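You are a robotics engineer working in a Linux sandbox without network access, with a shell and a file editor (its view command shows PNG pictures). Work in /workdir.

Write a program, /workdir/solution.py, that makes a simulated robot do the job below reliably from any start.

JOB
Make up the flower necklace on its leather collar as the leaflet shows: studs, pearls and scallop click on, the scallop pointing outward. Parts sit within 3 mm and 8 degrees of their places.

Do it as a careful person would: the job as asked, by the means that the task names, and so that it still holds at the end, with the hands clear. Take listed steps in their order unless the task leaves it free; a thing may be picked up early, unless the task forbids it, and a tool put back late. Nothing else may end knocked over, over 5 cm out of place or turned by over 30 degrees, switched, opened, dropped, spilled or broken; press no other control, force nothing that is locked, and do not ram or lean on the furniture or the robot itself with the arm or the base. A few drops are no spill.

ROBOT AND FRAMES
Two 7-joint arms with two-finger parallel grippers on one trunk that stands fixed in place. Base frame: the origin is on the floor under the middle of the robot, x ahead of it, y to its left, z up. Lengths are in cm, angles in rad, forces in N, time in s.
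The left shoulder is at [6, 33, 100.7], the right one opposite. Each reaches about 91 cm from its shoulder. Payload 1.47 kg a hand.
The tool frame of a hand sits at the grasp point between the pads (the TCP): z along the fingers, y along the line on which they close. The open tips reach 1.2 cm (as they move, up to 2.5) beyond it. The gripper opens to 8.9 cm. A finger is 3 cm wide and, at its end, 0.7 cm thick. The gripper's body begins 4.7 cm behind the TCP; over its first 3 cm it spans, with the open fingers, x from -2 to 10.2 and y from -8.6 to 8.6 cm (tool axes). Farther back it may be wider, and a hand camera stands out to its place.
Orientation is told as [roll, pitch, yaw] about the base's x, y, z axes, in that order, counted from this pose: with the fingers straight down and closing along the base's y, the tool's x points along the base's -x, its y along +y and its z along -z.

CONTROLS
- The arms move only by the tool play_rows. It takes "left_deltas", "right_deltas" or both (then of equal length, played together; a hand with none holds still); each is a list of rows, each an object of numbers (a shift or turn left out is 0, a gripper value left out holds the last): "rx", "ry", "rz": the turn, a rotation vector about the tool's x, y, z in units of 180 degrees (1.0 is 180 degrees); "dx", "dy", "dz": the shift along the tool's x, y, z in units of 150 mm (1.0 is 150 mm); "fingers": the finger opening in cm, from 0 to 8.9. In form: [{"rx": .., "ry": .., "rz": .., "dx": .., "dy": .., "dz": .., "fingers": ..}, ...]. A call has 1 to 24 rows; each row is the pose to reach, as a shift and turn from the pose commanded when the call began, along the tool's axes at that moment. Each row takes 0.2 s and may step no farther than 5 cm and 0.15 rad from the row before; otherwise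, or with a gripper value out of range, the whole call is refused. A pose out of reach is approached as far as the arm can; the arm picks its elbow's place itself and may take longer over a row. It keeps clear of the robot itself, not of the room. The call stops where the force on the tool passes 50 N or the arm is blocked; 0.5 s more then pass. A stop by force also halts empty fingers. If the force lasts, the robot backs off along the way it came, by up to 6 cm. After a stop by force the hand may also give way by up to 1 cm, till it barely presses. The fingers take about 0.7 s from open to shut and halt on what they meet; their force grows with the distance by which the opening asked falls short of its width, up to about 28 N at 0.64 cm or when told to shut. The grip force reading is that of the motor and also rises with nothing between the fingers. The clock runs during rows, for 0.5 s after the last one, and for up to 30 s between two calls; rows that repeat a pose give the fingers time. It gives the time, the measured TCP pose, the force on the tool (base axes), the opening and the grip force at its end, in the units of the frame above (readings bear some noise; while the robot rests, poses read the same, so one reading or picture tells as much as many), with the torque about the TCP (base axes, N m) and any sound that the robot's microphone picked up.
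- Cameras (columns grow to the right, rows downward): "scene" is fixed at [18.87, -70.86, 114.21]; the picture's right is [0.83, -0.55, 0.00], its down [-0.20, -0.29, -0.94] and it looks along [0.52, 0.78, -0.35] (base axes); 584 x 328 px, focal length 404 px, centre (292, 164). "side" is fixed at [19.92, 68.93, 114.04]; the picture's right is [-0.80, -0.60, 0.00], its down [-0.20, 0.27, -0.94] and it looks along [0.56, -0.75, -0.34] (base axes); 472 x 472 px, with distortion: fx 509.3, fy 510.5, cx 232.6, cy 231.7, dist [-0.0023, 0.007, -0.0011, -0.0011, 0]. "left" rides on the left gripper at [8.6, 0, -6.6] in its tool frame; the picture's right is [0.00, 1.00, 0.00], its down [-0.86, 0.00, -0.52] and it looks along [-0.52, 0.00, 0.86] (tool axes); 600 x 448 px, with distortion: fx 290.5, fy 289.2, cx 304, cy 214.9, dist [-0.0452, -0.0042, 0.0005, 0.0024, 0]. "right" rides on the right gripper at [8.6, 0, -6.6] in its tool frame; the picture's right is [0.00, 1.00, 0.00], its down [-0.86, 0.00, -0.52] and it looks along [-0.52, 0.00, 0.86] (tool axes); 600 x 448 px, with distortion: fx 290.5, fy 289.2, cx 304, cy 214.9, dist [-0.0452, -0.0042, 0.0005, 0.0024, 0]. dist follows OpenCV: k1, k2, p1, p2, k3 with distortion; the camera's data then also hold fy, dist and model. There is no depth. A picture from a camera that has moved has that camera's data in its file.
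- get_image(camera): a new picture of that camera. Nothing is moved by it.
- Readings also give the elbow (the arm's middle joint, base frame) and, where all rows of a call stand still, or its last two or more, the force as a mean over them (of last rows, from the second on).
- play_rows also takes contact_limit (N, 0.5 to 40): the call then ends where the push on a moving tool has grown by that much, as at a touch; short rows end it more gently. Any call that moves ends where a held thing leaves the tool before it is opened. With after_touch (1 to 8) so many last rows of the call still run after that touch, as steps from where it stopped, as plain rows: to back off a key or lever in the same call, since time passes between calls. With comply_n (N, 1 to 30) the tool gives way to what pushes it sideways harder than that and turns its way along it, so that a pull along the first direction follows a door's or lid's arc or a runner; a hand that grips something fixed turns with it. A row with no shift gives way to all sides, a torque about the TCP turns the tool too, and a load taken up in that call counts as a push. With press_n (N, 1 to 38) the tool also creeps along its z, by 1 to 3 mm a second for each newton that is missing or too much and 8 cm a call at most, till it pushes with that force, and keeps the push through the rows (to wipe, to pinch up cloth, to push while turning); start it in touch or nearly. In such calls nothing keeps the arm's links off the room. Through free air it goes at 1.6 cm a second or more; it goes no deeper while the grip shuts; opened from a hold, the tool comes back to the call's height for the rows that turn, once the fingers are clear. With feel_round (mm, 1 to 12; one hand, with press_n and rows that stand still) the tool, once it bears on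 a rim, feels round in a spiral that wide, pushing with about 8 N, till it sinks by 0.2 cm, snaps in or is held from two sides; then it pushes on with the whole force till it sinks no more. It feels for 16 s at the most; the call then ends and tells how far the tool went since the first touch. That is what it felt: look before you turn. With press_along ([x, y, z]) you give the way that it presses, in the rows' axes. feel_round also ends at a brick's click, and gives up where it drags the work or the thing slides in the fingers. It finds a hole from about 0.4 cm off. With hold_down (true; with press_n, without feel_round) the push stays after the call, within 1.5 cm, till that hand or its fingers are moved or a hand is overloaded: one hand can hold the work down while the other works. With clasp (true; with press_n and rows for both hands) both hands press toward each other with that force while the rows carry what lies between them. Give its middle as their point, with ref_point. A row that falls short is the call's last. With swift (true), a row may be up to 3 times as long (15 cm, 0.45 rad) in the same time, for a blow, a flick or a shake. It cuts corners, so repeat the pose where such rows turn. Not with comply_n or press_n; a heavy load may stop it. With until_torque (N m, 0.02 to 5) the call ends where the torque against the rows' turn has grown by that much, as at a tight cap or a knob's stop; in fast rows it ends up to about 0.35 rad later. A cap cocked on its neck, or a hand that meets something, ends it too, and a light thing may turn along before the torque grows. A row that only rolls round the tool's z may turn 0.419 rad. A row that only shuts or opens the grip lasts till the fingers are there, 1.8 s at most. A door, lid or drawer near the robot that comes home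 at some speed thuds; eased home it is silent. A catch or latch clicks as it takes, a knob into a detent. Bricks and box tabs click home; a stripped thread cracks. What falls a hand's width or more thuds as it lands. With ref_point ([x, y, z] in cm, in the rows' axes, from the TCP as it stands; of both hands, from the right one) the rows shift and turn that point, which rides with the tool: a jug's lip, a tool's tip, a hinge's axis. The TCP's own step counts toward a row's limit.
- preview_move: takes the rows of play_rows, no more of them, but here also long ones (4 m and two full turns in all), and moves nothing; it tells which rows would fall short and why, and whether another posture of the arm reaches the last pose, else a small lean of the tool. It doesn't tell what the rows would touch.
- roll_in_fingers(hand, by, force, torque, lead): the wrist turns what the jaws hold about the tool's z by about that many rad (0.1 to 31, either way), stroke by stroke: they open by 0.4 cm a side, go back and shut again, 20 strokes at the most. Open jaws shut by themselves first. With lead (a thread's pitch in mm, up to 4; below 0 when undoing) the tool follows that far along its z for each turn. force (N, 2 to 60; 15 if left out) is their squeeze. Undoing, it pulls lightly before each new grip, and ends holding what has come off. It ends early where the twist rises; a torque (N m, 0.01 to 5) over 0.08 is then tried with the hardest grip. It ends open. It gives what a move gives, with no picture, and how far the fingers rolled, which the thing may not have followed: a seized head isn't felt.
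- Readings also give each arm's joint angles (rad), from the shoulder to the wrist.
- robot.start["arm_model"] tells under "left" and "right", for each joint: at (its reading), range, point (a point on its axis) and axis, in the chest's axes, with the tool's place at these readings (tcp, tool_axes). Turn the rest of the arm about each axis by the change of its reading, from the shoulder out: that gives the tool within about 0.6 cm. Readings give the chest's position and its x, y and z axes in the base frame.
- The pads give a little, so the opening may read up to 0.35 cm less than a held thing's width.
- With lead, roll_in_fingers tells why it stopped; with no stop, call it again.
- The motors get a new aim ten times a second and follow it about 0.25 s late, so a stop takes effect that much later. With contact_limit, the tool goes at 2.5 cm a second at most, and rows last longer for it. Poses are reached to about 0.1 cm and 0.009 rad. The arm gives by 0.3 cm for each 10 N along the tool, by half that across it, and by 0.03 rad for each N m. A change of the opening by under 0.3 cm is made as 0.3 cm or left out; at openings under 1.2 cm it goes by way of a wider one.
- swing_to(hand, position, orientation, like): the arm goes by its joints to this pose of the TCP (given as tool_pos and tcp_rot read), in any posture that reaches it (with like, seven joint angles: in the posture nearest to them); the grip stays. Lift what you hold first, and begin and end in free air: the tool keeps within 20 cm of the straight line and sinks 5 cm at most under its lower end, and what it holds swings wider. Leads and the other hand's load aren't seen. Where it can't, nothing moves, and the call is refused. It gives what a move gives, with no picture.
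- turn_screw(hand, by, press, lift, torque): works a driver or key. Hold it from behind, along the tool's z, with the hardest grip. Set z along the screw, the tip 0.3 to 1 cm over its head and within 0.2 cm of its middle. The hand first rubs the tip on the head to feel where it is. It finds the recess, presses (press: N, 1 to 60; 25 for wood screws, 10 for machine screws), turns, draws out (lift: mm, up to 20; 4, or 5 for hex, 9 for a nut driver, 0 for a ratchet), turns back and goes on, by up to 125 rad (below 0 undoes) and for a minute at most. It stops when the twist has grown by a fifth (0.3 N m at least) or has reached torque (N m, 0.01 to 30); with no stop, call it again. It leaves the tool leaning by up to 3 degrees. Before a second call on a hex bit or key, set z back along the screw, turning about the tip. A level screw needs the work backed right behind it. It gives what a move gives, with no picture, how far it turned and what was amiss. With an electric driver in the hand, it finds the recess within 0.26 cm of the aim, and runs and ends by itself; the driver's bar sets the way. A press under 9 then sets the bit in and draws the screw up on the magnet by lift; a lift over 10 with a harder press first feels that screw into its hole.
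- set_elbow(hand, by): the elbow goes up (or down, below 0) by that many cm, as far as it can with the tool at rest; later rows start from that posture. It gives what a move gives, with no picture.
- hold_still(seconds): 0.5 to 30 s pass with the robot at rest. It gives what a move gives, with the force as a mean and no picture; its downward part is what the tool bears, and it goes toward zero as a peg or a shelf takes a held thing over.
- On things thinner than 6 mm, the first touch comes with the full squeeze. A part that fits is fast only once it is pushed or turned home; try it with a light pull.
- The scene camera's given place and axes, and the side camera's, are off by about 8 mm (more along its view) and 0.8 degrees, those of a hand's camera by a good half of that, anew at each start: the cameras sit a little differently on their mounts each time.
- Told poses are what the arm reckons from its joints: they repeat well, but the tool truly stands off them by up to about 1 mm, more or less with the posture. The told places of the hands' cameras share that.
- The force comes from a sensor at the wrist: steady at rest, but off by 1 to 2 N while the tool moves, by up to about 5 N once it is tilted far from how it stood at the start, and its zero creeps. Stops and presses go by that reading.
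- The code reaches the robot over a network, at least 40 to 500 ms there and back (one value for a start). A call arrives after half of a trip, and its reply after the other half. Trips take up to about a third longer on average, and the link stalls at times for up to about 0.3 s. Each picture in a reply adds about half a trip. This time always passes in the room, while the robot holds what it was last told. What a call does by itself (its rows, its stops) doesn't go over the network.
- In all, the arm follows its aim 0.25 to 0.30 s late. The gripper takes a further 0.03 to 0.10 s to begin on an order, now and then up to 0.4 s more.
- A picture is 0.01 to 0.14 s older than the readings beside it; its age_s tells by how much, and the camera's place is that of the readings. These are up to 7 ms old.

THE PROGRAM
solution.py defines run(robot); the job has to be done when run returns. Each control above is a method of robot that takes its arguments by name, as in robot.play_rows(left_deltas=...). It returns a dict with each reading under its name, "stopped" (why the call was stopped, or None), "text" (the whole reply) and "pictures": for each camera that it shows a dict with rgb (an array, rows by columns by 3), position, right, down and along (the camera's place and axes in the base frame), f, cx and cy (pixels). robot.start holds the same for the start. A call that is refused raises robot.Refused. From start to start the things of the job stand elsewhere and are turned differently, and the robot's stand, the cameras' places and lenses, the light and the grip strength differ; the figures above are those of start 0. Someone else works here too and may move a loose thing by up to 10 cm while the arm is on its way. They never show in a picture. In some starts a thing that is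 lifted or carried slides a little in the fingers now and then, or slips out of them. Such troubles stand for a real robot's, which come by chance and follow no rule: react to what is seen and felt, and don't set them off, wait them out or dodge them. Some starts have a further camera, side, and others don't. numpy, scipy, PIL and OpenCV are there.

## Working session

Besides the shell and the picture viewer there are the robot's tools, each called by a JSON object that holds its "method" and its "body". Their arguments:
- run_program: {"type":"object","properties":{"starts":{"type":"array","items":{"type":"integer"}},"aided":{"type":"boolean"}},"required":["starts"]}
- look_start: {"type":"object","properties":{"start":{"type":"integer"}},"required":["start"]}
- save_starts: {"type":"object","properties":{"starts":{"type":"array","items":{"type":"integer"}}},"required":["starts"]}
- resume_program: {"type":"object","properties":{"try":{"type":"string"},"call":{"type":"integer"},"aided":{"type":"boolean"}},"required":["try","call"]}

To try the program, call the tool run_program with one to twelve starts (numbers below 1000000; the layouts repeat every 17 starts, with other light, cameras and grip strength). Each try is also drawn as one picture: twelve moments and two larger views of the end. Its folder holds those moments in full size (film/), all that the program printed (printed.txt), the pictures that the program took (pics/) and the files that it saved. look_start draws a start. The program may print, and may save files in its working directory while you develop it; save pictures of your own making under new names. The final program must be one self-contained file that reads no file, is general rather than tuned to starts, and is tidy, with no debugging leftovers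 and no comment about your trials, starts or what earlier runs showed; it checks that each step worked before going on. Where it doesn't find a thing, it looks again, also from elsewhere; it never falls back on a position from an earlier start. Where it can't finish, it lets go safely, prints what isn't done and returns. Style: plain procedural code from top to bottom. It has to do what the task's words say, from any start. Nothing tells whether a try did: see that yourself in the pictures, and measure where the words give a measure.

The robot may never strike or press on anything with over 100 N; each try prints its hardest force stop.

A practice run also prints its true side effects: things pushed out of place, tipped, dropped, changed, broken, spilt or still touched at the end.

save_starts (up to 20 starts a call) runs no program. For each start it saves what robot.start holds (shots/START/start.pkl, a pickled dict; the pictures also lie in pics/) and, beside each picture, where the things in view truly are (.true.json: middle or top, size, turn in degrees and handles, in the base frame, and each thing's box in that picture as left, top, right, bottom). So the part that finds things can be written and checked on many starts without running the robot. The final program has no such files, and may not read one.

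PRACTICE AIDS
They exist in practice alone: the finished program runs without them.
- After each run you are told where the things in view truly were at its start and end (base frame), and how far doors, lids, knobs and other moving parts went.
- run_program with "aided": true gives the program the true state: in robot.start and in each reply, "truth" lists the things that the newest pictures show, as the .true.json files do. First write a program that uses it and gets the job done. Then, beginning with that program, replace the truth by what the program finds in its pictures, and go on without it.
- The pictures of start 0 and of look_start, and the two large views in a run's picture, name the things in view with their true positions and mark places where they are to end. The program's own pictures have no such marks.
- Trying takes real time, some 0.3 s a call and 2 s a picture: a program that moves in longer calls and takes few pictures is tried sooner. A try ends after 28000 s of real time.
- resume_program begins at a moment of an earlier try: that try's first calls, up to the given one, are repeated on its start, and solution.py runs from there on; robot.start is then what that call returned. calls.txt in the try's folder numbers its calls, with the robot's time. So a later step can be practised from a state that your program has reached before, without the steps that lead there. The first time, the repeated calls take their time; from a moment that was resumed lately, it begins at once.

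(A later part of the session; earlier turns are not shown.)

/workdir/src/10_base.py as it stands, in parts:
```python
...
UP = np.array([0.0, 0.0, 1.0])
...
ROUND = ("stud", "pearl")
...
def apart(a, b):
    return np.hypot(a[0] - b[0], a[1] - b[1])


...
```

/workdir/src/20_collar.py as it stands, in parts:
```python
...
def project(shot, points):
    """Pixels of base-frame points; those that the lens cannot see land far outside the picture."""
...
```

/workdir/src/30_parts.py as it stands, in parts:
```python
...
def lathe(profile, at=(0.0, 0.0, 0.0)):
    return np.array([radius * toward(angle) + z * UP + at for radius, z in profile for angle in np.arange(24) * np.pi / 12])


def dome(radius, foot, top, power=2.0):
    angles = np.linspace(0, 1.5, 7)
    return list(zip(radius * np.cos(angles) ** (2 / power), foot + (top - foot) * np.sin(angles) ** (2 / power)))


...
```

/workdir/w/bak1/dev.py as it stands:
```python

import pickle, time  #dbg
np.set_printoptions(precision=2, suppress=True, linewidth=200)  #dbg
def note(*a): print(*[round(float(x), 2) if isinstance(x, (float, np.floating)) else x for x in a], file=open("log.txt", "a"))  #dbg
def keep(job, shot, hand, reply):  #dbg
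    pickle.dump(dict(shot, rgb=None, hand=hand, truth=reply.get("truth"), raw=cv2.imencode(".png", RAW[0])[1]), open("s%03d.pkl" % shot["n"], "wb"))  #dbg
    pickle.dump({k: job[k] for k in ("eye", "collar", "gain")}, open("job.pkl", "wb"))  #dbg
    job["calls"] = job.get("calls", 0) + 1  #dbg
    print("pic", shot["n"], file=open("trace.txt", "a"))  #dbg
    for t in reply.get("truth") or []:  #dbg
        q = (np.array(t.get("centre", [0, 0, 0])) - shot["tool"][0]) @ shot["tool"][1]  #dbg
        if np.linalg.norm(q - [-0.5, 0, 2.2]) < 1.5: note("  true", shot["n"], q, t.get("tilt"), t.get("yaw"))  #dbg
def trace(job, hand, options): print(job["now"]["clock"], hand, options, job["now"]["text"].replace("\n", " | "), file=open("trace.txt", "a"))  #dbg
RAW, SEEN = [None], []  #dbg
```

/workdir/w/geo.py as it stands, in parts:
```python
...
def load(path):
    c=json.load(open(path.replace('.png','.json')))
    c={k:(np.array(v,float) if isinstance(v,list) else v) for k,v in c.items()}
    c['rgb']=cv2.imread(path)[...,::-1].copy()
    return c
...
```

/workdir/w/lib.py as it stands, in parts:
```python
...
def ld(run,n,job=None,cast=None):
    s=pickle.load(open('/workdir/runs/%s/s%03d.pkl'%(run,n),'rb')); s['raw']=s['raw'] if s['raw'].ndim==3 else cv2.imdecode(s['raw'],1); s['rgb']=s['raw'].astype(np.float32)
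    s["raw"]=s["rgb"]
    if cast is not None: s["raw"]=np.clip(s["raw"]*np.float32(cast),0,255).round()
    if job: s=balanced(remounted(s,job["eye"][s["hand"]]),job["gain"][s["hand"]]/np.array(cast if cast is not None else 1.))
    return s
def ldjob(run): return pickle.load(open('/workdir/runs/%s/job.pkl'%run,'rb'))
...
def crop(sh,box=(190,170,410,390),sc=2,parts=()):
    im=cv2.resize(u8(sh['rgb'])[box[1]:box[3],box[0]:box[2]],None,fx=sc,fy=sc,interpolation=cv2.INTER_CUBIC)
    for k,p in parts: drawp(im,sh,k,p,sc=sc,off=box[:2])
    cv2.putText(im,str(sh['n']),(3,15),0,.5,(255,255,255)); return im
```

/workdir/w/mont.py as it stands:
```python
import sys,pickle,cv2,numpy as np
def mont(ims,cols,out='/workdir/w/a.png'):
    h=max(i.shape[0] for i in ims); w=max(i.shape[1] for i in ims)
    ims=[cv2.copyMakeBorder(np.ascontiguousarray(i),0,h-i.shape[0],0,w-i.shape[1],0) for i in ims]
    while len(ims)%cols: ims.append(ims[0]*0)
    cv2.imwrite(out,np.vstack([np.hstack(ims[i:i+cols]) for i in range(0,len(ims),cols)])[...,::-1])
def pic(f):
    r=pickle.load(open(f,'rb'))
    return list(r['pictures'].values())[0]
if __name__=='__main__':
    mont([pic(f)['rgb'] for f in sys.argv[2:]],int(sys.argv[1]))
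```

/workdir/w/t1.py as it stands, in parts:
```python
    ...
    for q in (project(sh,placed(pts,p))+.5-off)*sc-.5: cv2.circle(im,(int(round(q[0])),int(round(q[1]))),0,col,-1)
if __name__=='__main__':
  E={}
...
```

{"method": "run_program", "body": {"starts": [2028,2029,2030,2031,2032,2033,2034,2035], "aided": true}}

```text
start 2028: the program ran to its end; ended at 877 s after 438 calls; force stops 0; side effects: none; picture: runs/025_start2028/film.png
truly, at the start (base frame, cm): resin flower middle [75.9, 26.6, 75.2], turned -92.0 degrees; resin flower middle [73.2, -25.1, 75.2], turned -62.0 degrees; resin flower middle [68.7, 20.4, 75.2], turned -58.0 degrees; resin flower middle [83.1, 32.8, 75.2], turned -41.0 degrees; resin flower middle [61.9, -40.3, 75.2], turned -11.0 degrees; turquoise stud middle [69.1, 33.2, 75.5], turned -92.0 degrees; turquoise stud middle [75.7, 20.2, 75.5], turned -92.0 degrees; turquoise stud middle [59.5, -27.7, 75.5], turned -79.0 degrees; turquoise stud middle [67.5, -32.7, 75.5], turned -79.0 degrees; turquoise stud middle [74.4, -31.4, 75.5], turned -79.0 degrees; pearl middle [68.9, 26.8, 75.4], turned -92.0 degrees; pearl middle [76.1, 33.0, 75.4], turned -92.0 degrees; pearl middle [82.7, 20.0, 75.4], turned -92.0 degrees; pearl middle [60.7, -34.0, 75.4], turned -79.0 degrees; pearl middle [66.3, -26.4, 75.4], turned -79.0 degrees; pearl middle [75.6, -37.6, 75.4], turned -79.0 degrees
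truly, at the end (base frame, cm): resin flower middle [74.0, 19.7, 75.2], turned -82.0 degrees; resin flower middle [73.2, -25.1, 75.2], turned -62.0 degrees; resin flower middle [68.8, 19.3, 75.2], turned -67.0 degrees; resin flower middle [80.4, 24.5, 75.2], turned -33.0 degrees; resin flower middle [61.9, -40.3, 75.2], turned -11.0 degrees; turquoise stud middle [70.9, 1.9, 76.3], turned -17.0 degrees; turquoise stud middle [70.2, 15.5, 74.7], turned 137.0 degrees; turquoise stud middle [60.2, -24.7, 75.5], turned -72.0 degrees; turquoise stud middle [67.4, -32.9, 75.5], turned -79.0 degrees; turquoise stud middle [72.9, -17.7, 74.7], turned 4.0 degrees; pearl middle [69.2, 23.1, 75.4], turned -155.0 degrees; pearl middle [76.5, 29.4, 75.4], turned -86.0 degrees; pearl middle [72.8, 11.3, 74.6], turned 171.0 degrees; pearl middle [62.9, -22.2, 74.6], turned 131.0 degrees; pearl middle [67.3, -24.0, 75.4], turned -71.0 degrees; pearl middle [68.0, -18.5, 74.6], turned 152.0 degrees
Not done: the yellow flower at (1.9, 7.7) on the collar is not in place; the white flower at (-2.5, 5.0) on the collar is not in place; the red flower at (-4.3, 0.0) on the collar is not in place; the white flower at (-2.5, -5.0) on the collar is not in place; the yellow flower at (1.9, -7.7) on the collar is not in place; the stud at (1.9, -7.7) on the collar is not in place; the stud at (-2.5, -5.0) on the collar is not in place; the stud at (1.9, 7.7) on the collar is not in place; the stud at (-2.5, 5.0) on the collar is not in place; the stud at (-4.3, 0.0) on the collar is not in place; the pearl at (5.2, 6.9) on the collar is not in place; the pearl at (-1.9, 8.5) on the collar is not in place; the pearl at (-6.7, 3.6) on the collar is not in place; the pearl at (-6.7, -3.6) on the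 collar is not in place; the pearl at (-1.9, -8.5) on the collar is not in place; the pearl at (5.2, -6.9) on the collar is not in place; the scallop at (-8.1, 0.0) on the collar is not in place.

start 2029: the program ran to its end; ended at 610 s after 405 calls; force stops 0; side effects: none; picture: runs/025_start2029/film.png
truly, at the start (base frame, cm): resin flower middle [66.6, 27.3, 75.2], turned -80.0 degrees; resin flower middle [80.2, -28.1, 75.2], turned -89.0 degrees; resin flower middle [60.8, 19.8, 75.2], turned -46.0 degrees; resin flower middle [72.4, 34.8, 75.2], turned -29.0 degrees; resin flower middle [63.2, -36.4, 75.2], turned -38.0 degrees; turquoise stud middle [58.6, 32.4, 75.5], turned -80.0 degrees; turquoise stud middle [67.7, 21.0, 75.5], turned -80.0 degrees; turquoise stud middle [66.8, -24.1, 75.5], turned -106.0 degrees; turquoise stud middle [71.7, -32.3, 75.5], turned -106.0 degrees; turquoise stud middle [78.5, -34.2, 75.5], turned -106.0 degrees; pearl middle [59.7, 26.1, 75.4], turned -80.0 degrees; pearl middle [65.5, 33.6, 75.4], turned -80.0 degrees; pearl middle [74.6, 22.1, 75.4], turned -80.0 degrees; pearl middle [65.0, -30.3, 75.4], turned -106.0 degrees; pearl middle [73.5, -26.1, 75.4], turned -106.0 degrees; pearl middle [76.7, -40.4, 75.4], turned -106.0 degrees
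truly, at the end (base frame, cm): resin flower middle [66.8, 14.4, 74.4], turned -76.0 degrees; resin flower middle [80.2, -28.1, 75.2], turned -89.0 degrees; resin flower middle [63.8, 12.6, 74.4], turned -36.0 degrees; resin flower middle [72.8, 24.3, 75.2], turned -16.0 degrees; resin flower middle [63.2, -36.4, 75.2], turned -38.0 degrees; turquoise stud middle [68.8, 3.8, 76.3], turned -76.0 degrees; turquoise stud middle [70.8, 11.5, 74.7], turned -78.0 degrees; turquoise stud middle [58.9, -18.8, 74.7], turned 171.0 degrees; turquoise stud middle [72.1, -28.1, 75.5], turned -112.0 degrees; turquoise stud middle [72.1, -14.4, 75.9], turned -111.0 degrees; pearl middle [61.5, 13.0, 74.6], turned 60.0 degrees; pearl middle [68.4, 12.3, 74.6], turned -172.0 degrees; pearl middle [77.3, 11.9, 74.6], turned -116.0 degrees; pearl middle [54.9, -20.9, 74.6], turned -102.0 degrees; pearl middle [71.7, -18.5, 74.6], turned -113.0 degrees; scallop pendant middle [68.6, -19.6, 74.9], turned -76.0 degrees
Not done: the yellow flower at (1.9, 7.7) on the collar is not in place; the white flower at (-2.5, 5.0) on the collar is not in place; the red flower at (-4.3, 0.0) on the collar is not in place; the white flower at (-2.5, -5.0) on the collar is not in place; the yellow flower at (1.9, -7.7) on the collar is not in place; the stud at (1.9, -7.7) on the collar is not in place; the stud at (-2.5, -5.0) on the collar is not in place; the stud at (1.9, 7.7) on the collar is not in place; the stud at (-2.5, 5.0) on the collar is not in place; the stud at (-4.3, 0.0) on the collar is not in place; the pearl at (5.2, 6.9) on the collar is not in place; the pearl at (-1.9, 8.5) on the collar is not in place; the pearl at (-6.7, 3.6) on the collar is not in place; the pearl at (-6.7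, -3.6) on the collar is not in place; the pearl at (-1.9, -8.5) on the collar is not in place; the pearl at (5.2, -6.9) on the collar is not in place; the scallop at (-8.1, 0.0) on the collar is not in place.

start 2030: the program ran to its end; ended at 777 s after 485 calls; force stops 0; side effects: none; picture: runs/025_start2030/film.png
truly, at the start (base frame, cm): resin flower middle [69.8, 24.4, 75.2], turned -98.0 degrees; resin flower middle [77.0, -27.3, 75.2], turned -59.0 degrees; resin flower middle [62.1, 19.0, 75.2], turned -64.0 degrees; resin flower middle [77.6, 29.8, 75.2], turned -47.0 degrees; resin flower middle [66.6, -43.2, 75.2], turned -8.0 degrees; turquoise stud middle [63.8, 31.7, 75.5], turned -98.0 degrees; turquoise stud middle [69.0, 18.1, 75.5], turned -98.0 degrees; turquoise stud middle [63.5, -30.8, 75.5], turned -76.0 degrees; turquoise stud middle [71.8, -35.3, 75.5], turned -76.0 degrees; turquoise stud middle [78.6, -33.5, 75.5], turned -76.0 degrees; pearl middle [62.9, 25.3, 75.4], turned -98.0 degrees; pearl middle [70.7, 30.8, 75.4], turned -98.0 degrees; pearl middle [75.9, 17.1, 75.4], turned -98.0 degrees; pearl middle [65.0, -37.0, 75.4], turned -76.0 degrees; pearl middle [70.3, -29.1, 75.4], turned -76.0 degrees; pearl middle [80.2, -39.8, 75.4], turned -76.0 degrees
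truly, at the end (base frame, cm): resin flower middle [65.8, 12.5, 75.1], turned 140.0 degrees; resin flower middle [77.1, -27.3, 75.2], turned -59.0 degrees; resin flower middle [63.2, 15.2, 75.2], turned -58.0 degrees; resin flower middle [77.2, 27.4, 75.2], turned -38.0 degrees; resin flower middle [66.6, -43.2, 75.2], turned -8.0 degrees; turquoise stud middle [70.7, 7.8, 75.9], turned 159.0 degrees; turquoise stud middle [58.1, 13.5, 74.7], turned -160.0 degrees; turquoise stud middle [57.7, -29.7, 74.7], turned 101.0 degrees; turquoise stud middle [64.8, -30.7, 75.5], turned -144.0 degrees; turquoise stud middle [75.5, -21.9, 74.7], turned -49.0 degrees; pearl middle [64.5, 11.2, 74.6], turned 58.0 degrees; pearl middle [75.9, 20.0, 75.4], turned -124.0 degrees; pearl middle [72.4, 12.2, 74.6], turned -17.0 degrees; pearl middle [68.5, -19.1, 74.6], turned 82.0 degrees; pearl middle [67.0, -27.0, 75.4], turned -144.0 degrees; pearl middle [79.9, -33.4, 75.4], turned 90.0 degrees
Not done: the yellow flower at (1.9, 7.7) on the collar is not in place; the white flower at (-2.5, 5.0) on the collar is not in place; the red flower at (-4.3, 0.0) on the collar is not in place; the white flower at (-2.5, -5.0) on the collar is not in place; the yellow flower at (1.9, -7.7) on the collar is not in place; the stud at (1.9, -7.7) on the collar is not in place; the stud at (-2.5, -5.0) on the collar is not in place; the stud at (1.9, 7.7) on the collar is not in place; the stud at (-2.5, 5.0) on the collar is not in place; the stud at (-4.3, 0.0) on the collar is not in place; the pearl at (5.2, 6.9) on the collar is not in place; the pearl at (-1.9, 8.5) on the collar is not in place; the pearl at (-6.7, 3.6) on the collar is not in place; the pearl at (-6.7, -3.6) on the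 collar is not in place; the pearl at (-1.9, -8.5) on the collar is not in place; the pearl at (5.2, -6.9) on the collar is not in place; the scallop at (-8.1, 0.0) on the collar is not in place.

start 2031: the program ran to its end; ended at 639 s after 416 calls; force stops 0; side effects: none; picture: runs/025_start2031/film.png
truly, at the start (base frame, cm): resin flower middle [69.2, 24.9, 75.2], turned -90.0 degrees; resin flower middle [74.4, -26.4, 75.2], turned -77.0 degrees; resin flower middle [62.2, 18.5, 75.2], turned -56.0 degrees; resin flower middle [76.2, 31.3, 75.2], turned -39.0 degrees; resin flower middle [59.5, -38.2, 75.2], turned -26.0 degrees; turquoise stud middle [62.2, 31.3, 75.5], turned -90.0 degrees; turquoise stud middle [69.2, 18.5, 75.5], turned -90.0 degrees; turquoise stud middle [60.4, -25.4, 75.5], turned -94.0 degrees; turquoise stud middle [66.9, -32.3, 75.5], turned -94.0 degrees; turquoise stud middle [73.9, -32.8, 75.5], turned -94.0 degrees; pearl middle [62.2, 24.9, 75.4], turned -90.0 degrees; pearl middle [69.2, 31.3, 75.4], turned -90.0 degrees; pearl middle [76.2, 18.5, 75.4], turned -90.0 degrees; pearl middle [59.9, -31.8, 75.4], turned -94.0 degrees; pearl middle [67.4, -25.9, 75.4], turned -94.0 degrees; pearl middle [73.4, -39.2, 75.4], turned -94.0 degrees
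truly, at the end (base frame, cm): resin flower middle [64.5, 14.4, 75.3], turned -39.0 degrees; resin flower middle [74.4, -26.4, 75.2], turned -77.0 degrees; resin flower middle [63.3, 12.5, 74.4], turned -110.0 degrees; resin flower middle [76.2, 27.3, 75.2], turned -22.0 degrees; resin flower middle [59.5, -38.2, 75.2], turned -26.0 degrees; turquoise stud middle [71.8, 7.7, 75.9], turned -88.0 degrees; turquoise stud middle [69.3, 15.6, 75.5], turned -83.0 degrees; turquoise stud middle [68.2, -7.3, 76.3], turned -82.0 degrees; turquoise stud middle [67.6, -31.7, 75.5], turned -92.0 degrees; turquoise stud middle [73.7, -32.3, 75.5], turned 10.0 degrees; pearl middle [71.1, 12.3, 74.6], turned 4.0 degrees; pearl middle [72.4, 13.4, 74.6], turned -76.0 degrees; pearl middle [68.0, 7.2, 75.8], turned 117.0 degrees; pearl middle [64.6, -11.7, 75.8], turned 23.0 degrees; pearl middle [65.4, -20.9, 74.6], turned 135.0 degrees; pearl middle [71.6, -33.2, 75.4], turned 28.0 degrees
Not done: the yellow flower at (1.9, 7.7) on the collar is not in place; the white flower at (-2.5, 5.0) on the collar is not in place; the red flower at (-4.3, 0.0) on the collar is not in place; the white flower at (-2.5, -5.0) on the collar is not in place; the yellow flower at (1.9, -7.7) on the collar is not in place; the stud at (1.9, -7.7) on the collar is not in place; the stud at (-2.5, -5.0) on the collar is not in place; the stud at (1.9, 7.7) on the collar is not in place; the stud at (-2.5, 5.0) on the collar is not in place; the stud at (-4.3, 0.0) on the collar is not in place; the pearl at (5.2, 6.9) on the collar is not in place; the pearl at (-1.9, 8.5) on the collar is not in place; the pearl at (-6.7, 3.6) on the collar is not in place; the pearl at (-6.7, -3.6) on the collar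 is not in place; the pearl at (-1.9, -8.5) on the collar is not in place; the pearl at (5.2, -6.9) on the collar is not in place; the scallop at (-8.1, 0.0) on the collar is not in place.

start 2032: the program ran to its end; ended at 846 s after 421 calls; force stops 0; side effects: none; picture: runs/025_start2032/film.png
truly, at the start (base frame, cm): resin flower middle [74.2, 28.7, 75.2], turned -86.0 degrees; resin flower middle [72.8, -26.1, 75.2], turned -71.0 degrees; resin flower middle [67.8, 21.8, 75.2], turned -52.0 degrees; resin flower middle [80.7, 35.6, 75.2], turned -35.0 degrees; resin flower middle [59.2, -39.3, 75.2], turned -20.0 degrees; turquoise stud middle [66.8, 34.5, 75.5], turned -86.0 degrees; turquoise stud middle [74.7, 22.3, 75.5], turned -86.0 degrees; turquoise stud middle [58.8, -26.5, 75.5], turned -88.0 degrees; turquoise stud middle [66.0, -32.7, 75.5], turned -88.0 degrees; turquoise stud middle [73.0, -32.5, 75.5], turned -88.0 degrees; pearl middle [67.3, 28.2, 75.4], turned -86.0 degrees; pearl middle [73.8, 35.1, 75.4], turned -86.0 degrees; pearl middle [81.7, 22.9, 75.4], turned -86.0 degrees; pearl middle [59.0, -32.9, 75.4], turned -88.0 degrees; pearl middle [65.8, -26.3, 75.4], turned -88.0 degrees; pearl middle [73.2, -38.9, 75.4], turned -88.0 degrees
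truly, at the end (base frame, cm): resin flower middle [74.2, 28.7, 75.2], turned -86.0 degrees; resin flower middle [72.8, -25.8, 75.2], turned -78.0 degrees; resin flower middle [68.5, 7.9, 75.6], turned -26.0 degrees; resin flower middle [79.8, 31.1, 75.2], turned -27.0 degrees; resin flower middle [59.2, -39.3, 75.2], turned -20.0 degrees; turquoise stud middle [67.2, 16.6, 74.7], turned 77.0 degrees; turquoise stud middle [69.7, 11.7, 74.7], turned -100.0 degrees; turquoise stud middle [65.5, -8.4, 76.3], turned -25.0 degrees; turquoise stud middle [67.2, -23.4, 75.5], turned -87.0 degrees; turquoise stud middle [72.0, -29.4, 75.5], turned 102.0 degrees; pearl middle [64.4, 23.1, 75.4], turned 178.0 degrees; pearl middle [74.2, 29.3, 76.3], turned -149.0 degrees; pearl middle [73.9, 13.8, 74.6], turned 73.0 degrees; pearl middle [55.1, -15.2, 74.6], turned -65.0 degrees; pearl middle [61.2, -8.0, 75.8], turned -66.0 degrees; pearl middle [70.4, -26.0, 75.4], turned -71.0 degrees
Not done: the yellow flower at (1.9, 7.7) on the collar is not in place; the white flower at (-2.5, 5.0) on the collar is not in place; the red flower at (-4.3, 0.0) on the collar is not in place; the white flower at (-2.5, -5.0) on the collar is not in place; the yellow flower at (1.9, -7.7) on the collar is not in place; the stud at (1.9, -7.7) on the collar is not in place; the stud at (-2.5, -5.0) on the collar is not in place; the stud at (1.9, 7.7) on the collar is not in place; the stud at (-2.5, 5.0) on the collar is not in place; the stud at (-4.3, 0.0) on the collar is not in place; the pearl at (5.2, 6.9) on the collar is not in place; the pearl at (-1.9, 8.5) on the collar is not in place; the pearl at (-6.7, 3.6) on the collar is not in place; the pearl at (-6.7, -3.6) on the collar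 is not in place; the pearl at (-1.9, -8.5) on the collar is not in place; the pearl at (5.2, -6.9) on the collar is not in place; the scallop at (-8.1, 0.0) on the collar is not in place.

start 2033: the program ran to its end; ended at 916 s after 433 calls; force stops 0; side effects: none; picture: runs/025_start2033/film.png
truly, at the start (base frame, cm): resin flower middle [70.3, 26.3, 75.2], turned -75.0 degrees; resin flower middle [76.0, -32.2, 75.2], turned -94.0 degrees; resin flower middle [65.2, 18.3, 75.2], turned -41.0 degrees; resin flower middle [75.4, 34.3, 75.2], turned -24.0 degrees; resin flower middle [58.4, -39.3, 75.2], turned -43.0 degrees; turquoise stud middle [61.9, 30.6, 75.5], turned -75.0 degrees; turquoise stud middle [72.0, 20.1, 75.5], turned -75.0 degrees; turquoise stud middle [62.9, -27.3, 75.5], turned -111.0 degrees; turquoise stud middle [67.2, -35.7, 75.5], turned -111.0 degrees; turquoise stud middle [73.8, -38.2, 75.5], turned -111.0 degrees; pearl middle [63.5, 24.4, 75.4], turned -75.0 degrees; pearl middle [68.6, 32.5, 75.4], turned -75.0 degrees; pearl middle [78.7, 22.0, 75.4], turned -75.0 degrees; pearl middle [60.7, -33.3, 75.4], turned -111.0 degrees; pearl middle [69.5, -29.7, 75.4], turned -111.0 degrees; pearl middle [71.5, -44.2, 75.4], turned -111.0 degrees
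truly, at the end (base frame, cm): 
Not done: the yellow flower at (1.9, 7.7) on the collar is not in place; the white flower at (-2.5, 5.0) on the collar is not in place; the red flower at (-4.3, 0.0) on the collar is not in place; the white flower at (-2.5, -5.0) on the collar is not in place; the yellow flower at (1.9, -7.7) on the collar is not in place; the stud at (1.9, -7.7) on the collar is not in place; the stud at (-2.5, -5.0) on the collar is not in place; the stud at (1.9, 7.7) on the collar is not in place; the stud at (-2.5, 5.0) on the collar is not in place; the stud at (-4.3, 0.0) on the collar is not in place; the pearl at (5.2, 6.9) on the collar is not in place; the pearl at (-1.9, 8.5) on the collar is not in place; the pearl at (-6.7, 3.6) on the collar is not in place; the pearl at (-6.7, -3.6) on the collar is not in place; the pearl at (-1.9, -8.5) on the collar is not in place; the pearl at (5.2, -6.9) on the collar is not in place; the scallop at (-8.1, 0.0) on the collar is not in place.

start 2034: the program ran to its end; ended at 689 s after 403 calls; force stops 0; side effects: none; picture: runs/025_start2034/film.png
truly, at the start (base frame, cm): resin flower middle [69.7, 26.4, 75.2], turned -79.0 degrees; resin flower middle [79.2, -28.6, 75.2], turned -81.0 degrees; resin flower middle [64.1, 18.8, 75.2], turned -45.0 degrees; resin flower middle [75.4, 34.0, 75.2], turned -28.0 degrees; resin flower middle [63.7, -39.4, 75.2], turned -30.0 degrees; turquoise stud middle [61.6, 31.3, 75.5], turned -79.0 degrees; turquoise stud middle [70.9, 20.1, 75.5], turned -79.0 degrees; turquoise stud middle [65.4, -26.7, 75.5], turned -98.0 degrees; turquoise stud middle [71.5, -34.0, 75.5], turned -98.0 degrees; turquoise stud middle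 [78.4, -34.9, 75.5], turned -98.0 degrees; pearl middle [62.8, 25.0, 75.4], turned -79.0 degrees; pearl middle [68.5, 32.7, 75.4], turned -79.0 degrees; pearl middle [77.8, 21.4, 75.4], turned -79.0 degrees; pearl middle [64.5, -33.1, 75.4], turned -98.0 degrees; pearl middle [72.3, -27.6, 75.4], turned -98.0 degrees; pearl middle [77.6, -41.3, 75.4], turned -98.0 degrees
truly, at the end (base frame, cm): resin flower middle [69.7, 26.4, 75.2], turned -79.0 degrees; resin flower middle [79.2, -28.6, 75.2], turned -81.0 degrees; resin flower middle [63.2, 12.3, 74.4], turned 114.0 degrees; resin flower middle [70.6, 14.9, 74.8], turned 39.0 degrees; resin flower middle [63.7, -39.4, 75.2], turned -30.0 degrees; turquoise stud middle [66.3, 32.0, 75.5], turned -31.0 degrees; turquoise stud middle [75.2, 12.2, 74.7], turned 162.0 degrees; turquoise stud middle [64.8, -19.2, 74.7], turned -43.0 degrees; turquoise stud middle [72.4, -33.5, 75.5], turned -89.0 degrees; turquoise stud middle [78.4, -34.9, 75.5], turned -98.0 degrees; pearl middle [60.6, 11.2, 74.6], turned -89.0 degrees; pearl middle [68.8, 25.8, 76.3], turned -46.0 degrees; pearl middle [74.5, 15.3, 74.6], turned -94.0 degrees; pearl middle [64.4, -21.4, 74.6], turned 167.0 degrees; pearl middle [66.8, -17.2, 74.6], turned 85.0 degrees; pearl middle [74.4, -19.7, 74.6], turned 151.0 degrees
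Not done: the yellow flower at (1.9, 7.7) on the collar is not in place; the white flower at (-2.5, 5.0) on the collar is not in place; the red flower at (-4.3, 0.0) on the collar is not in place; the white flower at (-2.5, -5.0) on the collar is not in place; the yellow flower at (1.9, -7.7) on the collar is not in place; the stud at (1.9, -7.7) on the collar is not in place; the stud at (-2.5, -5.0) on the collar is not in place; the stud at (1.9, 7.7) on the collar is not in place; the stud at (-2.5, 5.0) on the collar is not in place; the stud at (-4.3, 0.0) on the collar is not in place; the pearl at (5.2, 6.9) on the collar is not in place; the pearl at (-1.9, 8.5) on the collar is not in place; the pearl at (-6.7, 3.6) on the collar is not in place; the pearl at (-6.7, -3.6) on the collar is not in place; the pearl at (-1.9, -8.5) on the collar is not in place; the pearl at (5.2, -6.9) on the collar is not in place; the scallop at (-8.1, 0.0) on the collar is not in place.

start 2035: the program ran to its end; ended at 741 s after 452 calls; force stops 0; side effects: none; picture: runs/025_start2035/film.png
truly, at the start (base frame, cm): resin flower middle [67.0, 25.6, 75.2], turned -99.0 degrees; resin flower middle [76.7, -29.1, 75.2], turned -76.0 degrees; resin flower middle [59.1, 20.4, 75.2], turned -65.0 degrees; resin flower middle [74.9, 30.9, 75.2], turned -48.0 degrees; resin flower middle [62.0, -41.1, 75.2], turned -25.0 degrees; turquoise stud middle [61.0, 33.0, 75.5], turned -99.0 degrees; turquoise stud middle [66.0, 19.3, 75.5], turned -99.0 degrees; turquoise stud middle [62.7, -28.3, 75.5], turned -93.0 degrees; turquoise stud middle [69.4, -35.1, 75.5], turned -93.0 degrees; turquoise stud middle [76.4, -35.5, 75.5], turned -93.0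 degrees; pearl middle [60.1, 26.7, 75.4], turned -99.0 degrees; pearl middle [68.0, 31.9, 75.4], turned -99.0 degrees; pearl middle [72.9, 18.2, 75.4], turned -99.0 degrees; pearl middle [62.4, -34.7, 75.4], turned -93.0 degrees; pearl middle [69.7, -28.7, 75.4], turned -93.0 degrees; pearl middle [76.0, -41.9, 75.4], turned -93.0 degrees
truly, at the end (base frame, cm): resin flower middle [67.0, 13.0, 74.4], turned -103.0 degrees; resin flower middle [76.7, -29.1, 75.2], turned -76.0 degrees; resin flower middle [61.7, 21.1, 75.2], turned -71.0 degrees; resin flower middle [74.8, 24.6, 75.2], turned -13.0 degrees; resin flower middle [62.0, -41.1, 75.2], turned -25.0 degrees; turquoise stud middle [64.1, 14.5, 74.7], turned -116.0 degrees; turquoise stud middle [69.2, 18.4, 75.5], turned 15.0 degrees; turquoise stud middle [67.8, -22.5, 74.7], turned -64.0 degrees; turquoise stud middle [68.6, -17.8, 74.7], turned -117.0 degrees; turquoise stud middle [72.6, -20.9, 74.7], turned 39.0 degrees; pearl middle [59.7, 15.4, 74.6], turned 53.0 degrees; pearl middle [74.3, 12.1, 74.6], turned 93.0 degrees; pearl middle [70.1, 13.7, 74.6], turned 15.0 degrees; pearl middle [65.6, -11.5, 75.8], turned -151.0 degrees; pearl middle [57.3, -19.0, 74.6], turned -167.0 degrees; pearl middle [74.2, -39.1, 75.4], turned -109.0 degrees
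Not done: the yellow flower at (1.9, 7.7) on the collar is not in place; the white flower at (-2.5, 5.0) on the collar is not in place; the red flower at (-4.3, 0.0) on the collar is not in place; the white flower at (-2.5, -5.0) on the collar is not in place; the yellow flower at (1.9, -7.7) on the collar is not in place; the stud at (1.9, -7.7) on the collar is not in place; the stud at (-2.5, -5.0) on the collar is not in place; the stud at (1.9, 7.7) on the collar is not in place; the stud at (-2.5, 5.0) on the collar is not in place; the stud at (-4.3, 0.0) on the collar is not in place; the pearl at (5.2, 6.9) on the collar is not in place; the pearl at (-1.9, 8.5) on the collar is not in place; the pearl at (-6.7, 3.6) on the collar is not in place; the pearl at (-6.7, -3.6) on the collar is not in place; the pearl at (-1.9, -8.5) on the collar is not in place; the pearl at (5.2, -6.9) on the collar is not in place; the scallop at (-8.1, 0.0) on the collar is not in place.
```

```bash
cd /workdir; cat > w/dr1.py <<'E'
import re,glob,collections
d=collections.defaultdict(list)
for f in sorted(glob.glob('/workdir/runs/025*/log.txt')):
    for l in open(f):
        if not l.startswith('DROP'): continue
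        k=l.split()[1]; k='flower' if 'flower' in l else k
        m=re.search(r' ([\d.]+) \[.*moved ([\d.]+) tilt (\S+)',l)
        d[k].append((int(m[3]),float(m[1]),float(m[2])) if m else (-1,0,0))
for k,v in d.items():
    print(k,len(v),sorted(collections.Counter(x[0] for x in v).items()))
    for sp in (0.6,1.5,2.5): print('   ',sp,sum(x[0]>5 for x in v if x[1]==sp),sum(1 for x in v if x[1]==sp),sorted(round(x[2]) for x in v if x[1]==sp)[-5:])
E
python3 w/dr1.py
```

```text
pearl 48 [(0, 9), (74, 3), (76, 1), (78, 11), (103, 4), (107, 3), (108, 2), (120, 1), (135, 11), (157, 3)]
    0.6 14 15 [3, 5, 7, 8, 11]
    1.5 10 14 [4, 4, 5, 6, 10]
    2.5 15 19 [7, 8, 9, 13, 14]
scallop 8 [(-1, 8)]
    0.6 0 0 []
    1.5 0 0 []
    2.5 0 0 []
stud 34 [(0, 12), (90, 16), (111, 1), (146, 4), (168, 1)]
    0.6 7 16 [5, 5, 8, 8, 10]
    1.5 5 6 [2, 3, 4, 9, 13]
    2.5 10 12 [5, 6, 8, 8, 10]
flower 22 [(-1, 1), (0, 16), (8, 1), (21, 1), (24, 1), (178, 1), (180, 1)]
    0.6 1 8 [1, 1, 1, 2, 2]
    1.5 1 5 [2, 3, 3, 4, 6]
    2.5 3 8 [4, 4, 5, 6, 8]
```

```bash
cd /workdir/w; cat > ds.py <<'E'
from lib import *
import re
def dataset():
    out=[]
    for f in sorted(glob.glob('/workdir/runs/025*/log.txt')):
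        run=f.split('/')[-2]; job=ldjob(run); L=[l for l in open(f) if l.startswith('DROP') and 'tilt' in l]
        for l in L:
            m=re.search(r'DROP (.*?) [\d.]+ \[.*\] \[(.*)\] moved .* tilt (\S+) (\S+) pic (\d+)',l)
            k,c,tilt,yaw,n=m[1],np.array(m[2].split(),float),int(m[3]),float(m[4]),int(m[5])
            if not os.path.exists('/workdir/runs/%s/s%03d.pkl'%(run,n+6)): continue
            s=ld(run,n+6,job)
            if apart(s['place'],c)>4 or apart(ld(run,n+1,job)['place'],c)>4: continue
            out.append((run,job,k,c,tilt,yaw,n))
    return out
if __name__=='__main__':
    D=dataset(); print(len(D))
    rows=[];seen=set()
    for run,job,k,c,tilt,yaw,n in sorted(D,key=lambda d:(d[2],d[4])):
        if 'flower' in k or sum(s==(k,tilt//5) for s,_ in seen)>=(2 if tilt in(78,) else 1): continue
        seen.add(((k,tilt//5),n))
        ims=[]
        for j in (1,2,3,4,5):
            sh=ld(run,n+j,job); p=project(sh,c).astype(int); h=22; p=np.clip(p,h,[600-h,448-h])
            im=crop(sh,(p[0]-h,p[1]-h,p[0]+h,p[1]+h),3); cv2.putText(im,str(tilt),(3,125),0,.5,(255,255,255)); ims.append(im)
        rows.append(np.hstack(ims))
    if len(rows)%2: rows.append(rows[0]*0)
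    cv2.imwrite('a.png',np.hstack([np.vstack(rows[:len(rows)//2]),np.vstack(rows[len(rows)//2:])])[...,::-1])
E
python3 ds.py
```

```text
75
```

View /workdir/w/a.png

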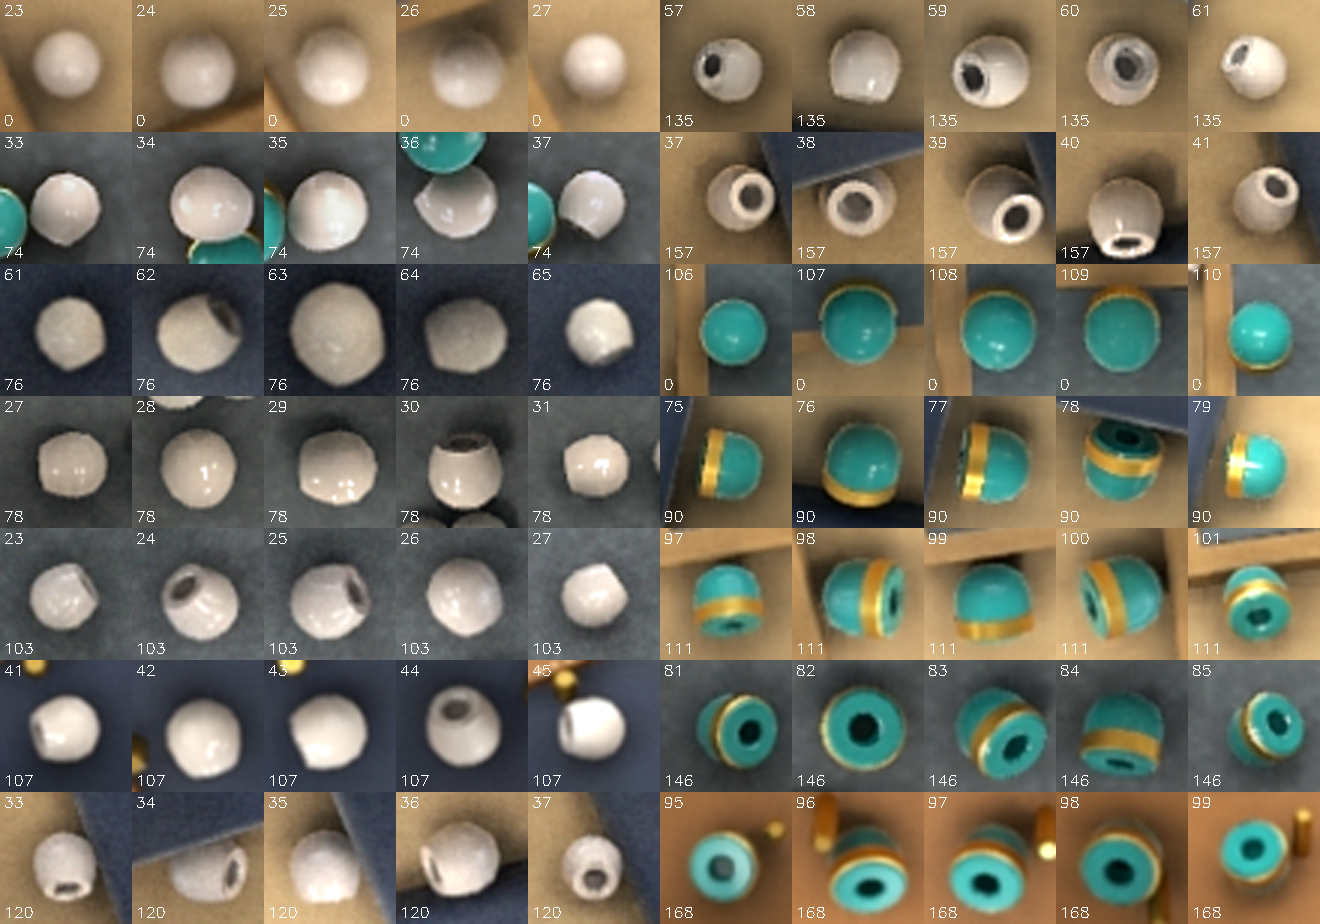

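```bash
cd /workdir/w; cat > ax1.py <<'E'
from ds import *
import time
LAYERS = {"pearl": [(0, [(0.26, 0.0)]), (1, [(0.467, 0.0), (0.618, 0.3)] + dome(0.679, 0.595, 1.29, 2.36))],
          "stud": [(0, [(0.26, 0.0)]), (1, [(0.62, 0.0), (0.65, 0.1)]), (0, [(0.71, 0.1), (0.71, 0.44)]), (1, [(0.665, 0.44)] + dome(0.67, 0.62, 1.32, 2.7))]}
LAYERS={k:[(s,lathe(p,-0.65*UP)) for s,p in v] for k,v in LAYERS.items()}
LIES=[(0.0,0.0)]+[(tilt,yaw) for tilt in np.radians([77,90,107,135,160]) for yaw in np.arange(24)*np.pi/12]
def edges(im,a=2,b=6): return cv2.GaussianBlur(im,(0,0),a)-cv2.GaussianBlur(im,(0,0),b)
def likeness(shot,kind,middle,a=2,b=6):
    pixel=project(shot,middle)
    rgb=cv2.resize(cv2.getRectSubPix(shot["rgb"],(56,56),pixel),None,fx=3,fy=3,interpolation=cv2.INTER_CUBIC)
    seen=edges(rgb[...,2] if kind=="pearl" else np.maximum(rgb[...,1]-rgb[...,0],0),a,b)
    out=[]
    for tilt,yaw in LIES:
        axes=Rotation.from_euler("yz",[tilt,yaw]).as_matrix()
        drawing=np.zeros((126,126),np.float32)
        for shade,points in LAYERS[kind][::1 if (shot["place"]-middle)@axes[:,2]>0 else -1]:
            corners=(project(shot,middle+points@axes.T)-pixel)*3+63
            cv2.fillConvexPoly(drawing,cv2.convexHull(np.int32(corners)),shade)
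        _,best,_,at=cv2.minMaxLoc(cv2.matchTemplate(seen,edges(cv2.GaussianBlur(drawing,(0,0),2),a,b),cv2.TM_CCOEFF_NORMED))
        out.append((best,*(pixel+(np.array(at)-21)/3)))
    return np.array(out)
if __name__=='__main__':
  rng=np.random.default_rng(0)
  for run,job,k,c,tilt,yaw,n in sorted(dataset(),key=lambda d:(d[2],d[4])):
    if k not in ROUND: continue
    t=time.time(); shots=[ld(run,n+j,job) for j in (1,2,3,4,5)]
    m=c+rng.normal(0,0.1,3)
    S=np.array([likeness(s,k,m)[:,0] for s in shots]); 
    f=lambda s:'%3d %4d %.2f m%.3f'%(*np.degrees(LIES[s.argmax()]),s.max(),s[1:].max()-s[0])
    print(run[-2:],n,k,'%3d %4d'%(tilt,yaw%360),'|',f(S[0]),'|',f(S[[0,1,3]].mean(0)),'|',f(S.mean(0)))
  print(time.time()-t)
E
python3 ax1.py
```

```text
34 22 pearl   0  266 |   0    0 0.89 m-0.061 |   0    0 0.75 m-0.049 |   0    0 0.74 m-0.061
33 32 pearl  74   47 |  77  330 0.80 m0.026 |  77  330 0.75 m0.087 |  77  330 0.74 m0.050
33 56 pearl  74  225 |  77  315 0.89 m0.040 |  77  330 0.82 m0.060 |  77  315 0.83 m0.046
34 42 pearl  74  271 |  77    0 0.84 m0.037 |  77    0 0.74 m0.076 |  77    0 0.71 m0.048
29 60 pearl  76  284 |  77   45 0.96 m0.145 |  77   45 0.88 m0.125 |  77   45 0.88 m0.146
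28 26 pearl  78  205 |  77  270 0.87 m0.054 |  77  270 0.74 m0.016 |  77  270 0.76 m0.027
28 46 pearl  78  131 |   0    0 0.86 m-0.003 |  77   14 0.74 m0.018 |  77   14 0.75 m0.036
29 36 pearl  78   60 |  77    0 0.89 m0.045 |  77    0 0.80 m0.063 |  77    0 0.78 m0.062
29 46 pearl  78  258 |  77  315 0.91 m0.028 |  77  315 0.84 m0.063 |  77  315 0.84 m0.062
31 60 pearl  78  135 |  77   14 0.86 m0.036 |  77   14 0.76 m0.059 |  77   14 0.76 m0.064
32 22 pearl  78  211 |  77  270 0.84 m0.065 |  77  270 0.77 m0.027 |  77  270 0.75 m0.026
32 66 pearl  78  295 |   0    0 0.90 m-0.015 |  77  224 0.84 m0.050 |  77  224 0.80 m0.050
34 32 pearl  78  314 |  77   75 0.81 m0.084 |  77   75 0.76 m0.056 |  77   75 0.75 m0.050
34 62 pearl  78  151 |  77   90 0.90 m0.002 |  90   90 0.76 m0.025 |  77   90 0.76 m0.023
34 72 pearl  78   85 |  77   29 0.83 m0.008 |  77   29 0.74 m0.035 |  77   29 0.73 m0.029
35 72 pearl  78  250 |  77   14 0.90 m0.041 |  77   14 0.84 m0.063 |  77   14 0.82 m0.041
30 22 pearl 103  236 |  90  105 0.86 m0.026 | 107  105 0.84 m0.080 | 107  105 0.83 m0.090
30 42 pearl 103  343 |   0    0 0.84 m-0.023 | 107   29 0.74 m0.011 | 107   45 0.74 m0.034
30 62 pearl 103  221 | 107  315 0.86 m0.050 | 107  315 0.85 m0.099 | 107  315 0.84 m0.089
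30 72 pearl 103   90 | 107  210 0.80 m0.009 | 107  210 0.74 m0.048 | 107  210 0.74 m0.055
31 40 pearl 107   23 | 107  300 0.89 m0.099 | 107  300 0.87 m0.060 | 107  300 0.83 m0.041
32 46 pearl 107  294 | 107   14 0.88 m0.074 | 107   14 0.82 m0.110 | 107   14 0.84 m0.090
33 42 pearl 107  290 |  77   29 0.85 m0.051 | 107   29 0.86 m0.103 | 107   29 0.86 m0.109
33 66 pearl 108  243 |  77  150 0.78 m0.074 | 107  150 0.75 m0.137 | 107  150 0.76 m0.133
35 52 pearl 108  209 | 107  300 0.78 m0.090 | 107  300 0.81 m0.069 | 107  300 0.77 m0.063
30 32 pearl 120  156 | 135  344 0.79 m0.208 | 135  344 0.72 m0.162 | 135  344 0.68 m0.094
28 56 pearl 135  152 | 135  270 0.88 m0.214 | 135  270 0.83 m0.165 | 135  270 0.82 m0.185
30 52 pearl 135   82 | 135  150 0.89 m0.344 | 135  135 0.83 m0.235 | 135  150 0.82 m0.216
31 30 pearl 135  117 | 135  315 0.90 m0.251 | 135  330 0.84 m0.236 | 135  330 0.84 m0.166
31 50 pearl 135   29 | 135  270 0.90 m0.199 | 135  270 0.87 m0.205 | 135  270 0.85 m0.195
32 36 pearl 135   57 | 135  119 0.91 m0.261 | 135  119 0.80 m0.188 | 135  119 0.77 m0.192
32 56 pearl 135  289 | 135  135 0.80 m0.307 | 135  135 0.72 m0.173 | 135  135 0.67 m0.176
34 52 pearl 135   70 | 135   45 0.88 m0.260 | 135   45 0.83 m0.241 | 135   45 0.82 m0.220
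35 22 pearl 135   93 | 135   59 0.88 m0.263 | 135   59 0.76 m0.216 | 135   59 0.77 m0.235
35 32 pearl 135   53 | 135   75 0.86 m0.254 | 135   75 0.72 m0.216 | 135   75 0.75 m0.218
35 42 pearl 135   15 | 135   29 0.89 m0.285 | 135   45 0.72 m0.204 | 135   45 0.75 m0.218
35 62 pearl 135  193 | 135  344 0.88 m0.282 | 135  344 0.82 m0.301 | 135  344 0.81 m0.259
28 36 pearl 157  171 | 160   75 0.82 m0.230 | 160   75 0.73 m0.224 | 160   75 0.74 m0.254
29 22 pearl 157  244 | 160  119 0.91 m0.240 | 160  119 0.83 m0.228 | 160  119 0.84 m0.228
33 22 pearl 157  103 | 160  195 0.77 m0.290 | 160  195 0.78 m0.284 | 160  195 0.77 m0.257
28 105 stud   0  288 |   0    0 0.92 m-0.181 |   0    0 0.92 m-0.285 |   0    0 0.91 m-0.281
29 78 stud   0  171 |   0    0 0.93 m-0.171 |   0    0 0.85 m-0.193 |   0    0 0.84 m-0.190
29 88 stud   0  282 |   0    0 0.92 m-0.181 |   0    0 0.84 m-0.219 |   0    0 0.83 m-0.227
28 74 stud  90    4 |  90  270 0.71 m0.244 |  90  270 0.71 m0.189 |  90  270 0.69 m0.186
28 85 stud  90  343 |  90   75 0.71 m0.223 |  90   75 0.72 m0.223 |  90   75 0.69 m0.208
28 95 stud  90  137 |  90   45 0.71 m0.263 |  90   45 0.71 m0.239 |  90   45 0.69 m0.225
30 86 stud  90  221 |  90  135 0.67 m0.336 |  90  135 0.72 m0.332 |  90  135 0.69 m0.311
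30 106 stud  90  166 |  90   75 0.71 m0.329 |  90   75 0.78 m0.309 |  90   75 0.76 m0.321
30 116 stud  90  159 |  90   75 0.68 m0.292 |  90   75 0.76 m0.289 |  90   75 0.73 m0.304
30 126 stud  90  311 |  90  224 0.69 m0.183 |  90  224 0.63 m0.158 |  90  224 0.65 m0.167
31 74 stud  90   10 |  90  285 0.72 m0.290 |  90  285 0.76 m0.289 |  90  285 0.75 m0.301
32 94 stud  90  260 |  90  344 0.74 m0.240 |  90  344 0.68 m0.232 |  90  344 0.70 m0.210
32 114 stud  90  335 |  90   59 0.68 m0.115 |  90   59 0.70 m0.207 |  90   59 0.67 m0.183
33 81 stud  90  135 |  90  224 0.75 m0.297 |  90  224 0.72 m0.236 |  90  224 0.73 m0.224
33 104 stud  90  309 |  90   45 0.72 m0.209 |  90   29 0.68 m0.175 |  90   45 0.69 m0.175
34 94 stud  90  329 |  90  239 0.67 m0.258 |  90  239 0.73 m0.250 |  90  239 0.72 m0.259
34 104 stud  90  317 |  90  224 0.64 m0.167 |  90  224 0.63 m0.168 |  90  224 0.64 m0.161
35 100 stud  90   15 |  90  105 0.69 m0.286 |  90  105 0.77 m0.308 |  90  105 0.75 m0.312
35 110 stud  90  244 |  90  330 0.64 m0.196 |  90  330 0.62 m0.188 |  90  330 0.65 m0.169
30 96 stud 111  101 | 107   14 0.72 m0.227 | 107   14 0.69 m0.219 | 107   14 0.72 m0.276
32 80 stud 146  102 | 135   75 0.86 m0.328 | 135   75 0.78 m0.225 | 135   75 0.78 m0.319
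32 104 stud 146   77 | 135   90 0.82 m0.379 | 135   90 0.78 m0.249 | 135   90 0.76 m0.275
33 91 stud 146  321 | 135   45 0.80 m0.474 | 135   59 0.74 m0.222 | 135   59 0.74 m0.276
35 86 stud 146   39 | 135   59 0.79 m0.356 | 135   59 0.66 m0.170 | 135   59 0.67 m0.219
31 94 stud 168  278 | 160    0 0.89 m0.012 | 160  315 0.81 m0.230 | 160  330 0.81 m0.285
0.930109977722168
```

```bash
cd /workdir/w; cat > ax2.py <<'E'
from ax1 import *
import ax1
def uprights(pat,kind,mx=60):
    out=[]
    for run in sorted(glob.glob('/workdir/runs/'+pat)):
        run=os.path.basename(run); job=ldjob(run); k=0
        for f in sorted(glob.glob('/workdir/runs/%s/s*.pkl'%run))[20:]:
            s=pickle.load(open(f,'rb'))
            for t in s['truth'] or []:
                c=np.array(t['centre'])
                if kind in t['name'] and t.get('tilt',0)<3 and apart(c,s['place'])<3 and s['place'][2]-c[2]>16 and abs(c[1]+3)>15 and k<mx:
                    out.append((ld(run,s['n'],job),c)); k+=1
    return out
U=uprights('02[14]*','pearl',4)+uprights('017*','pearl',4); print(len(U))
T=[(ld(run,n+1,job),c) for run,job,k,c,tilt,yaw,n in dataset() if k=='pearl' and 0<tilt<115]
for a,b in ((2,6),(1.5,3),(2,4),(3,6),(3,10)):
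    f=lambda s:s[1:].max()-s[0]
    u=np.sort([f(likeness(s,'pearl',c,a,b)[:,0]) for s,c in U]); t=np.sort([f(likeness(s,'pearl',c,a,b)[:,0]) for s,c in T])
    print(a,b,'up',(u[[0,len(u)//2,-12,-6,-3,-2,-1]]*1000).round(),'tip',(t[[0,1,2,3,4,len(t)//2]]*1000).round())
E
python3 ax2.py
```

```text
112
2 6 up [-120.  -77.  -52.  -48.  -45.  -40.  -39.] tip [-14. -10.  -8.  -2.   5.  53.]
1.5 3 up [-165. -110.  -57.  -41.  -39.  -33.  -21.] tip [-12.   7.  42.  52.  58. 111.]
2 4 up [-152.  -97.  -59.  -47.  -42.  -41.  -33.] tip [-13.   0.  14.  20.  28.  81.]
3 6 up [-107.  -70.  -51.  -48.  -45.  -41.  -40.] tip [-17. -15. -15.  -7.  -1.  33.]
3 10 up [-73. -55. -43. -41. -41. -39. -33.] tip [-35. -26. -20. -16. -14.   7.]
```

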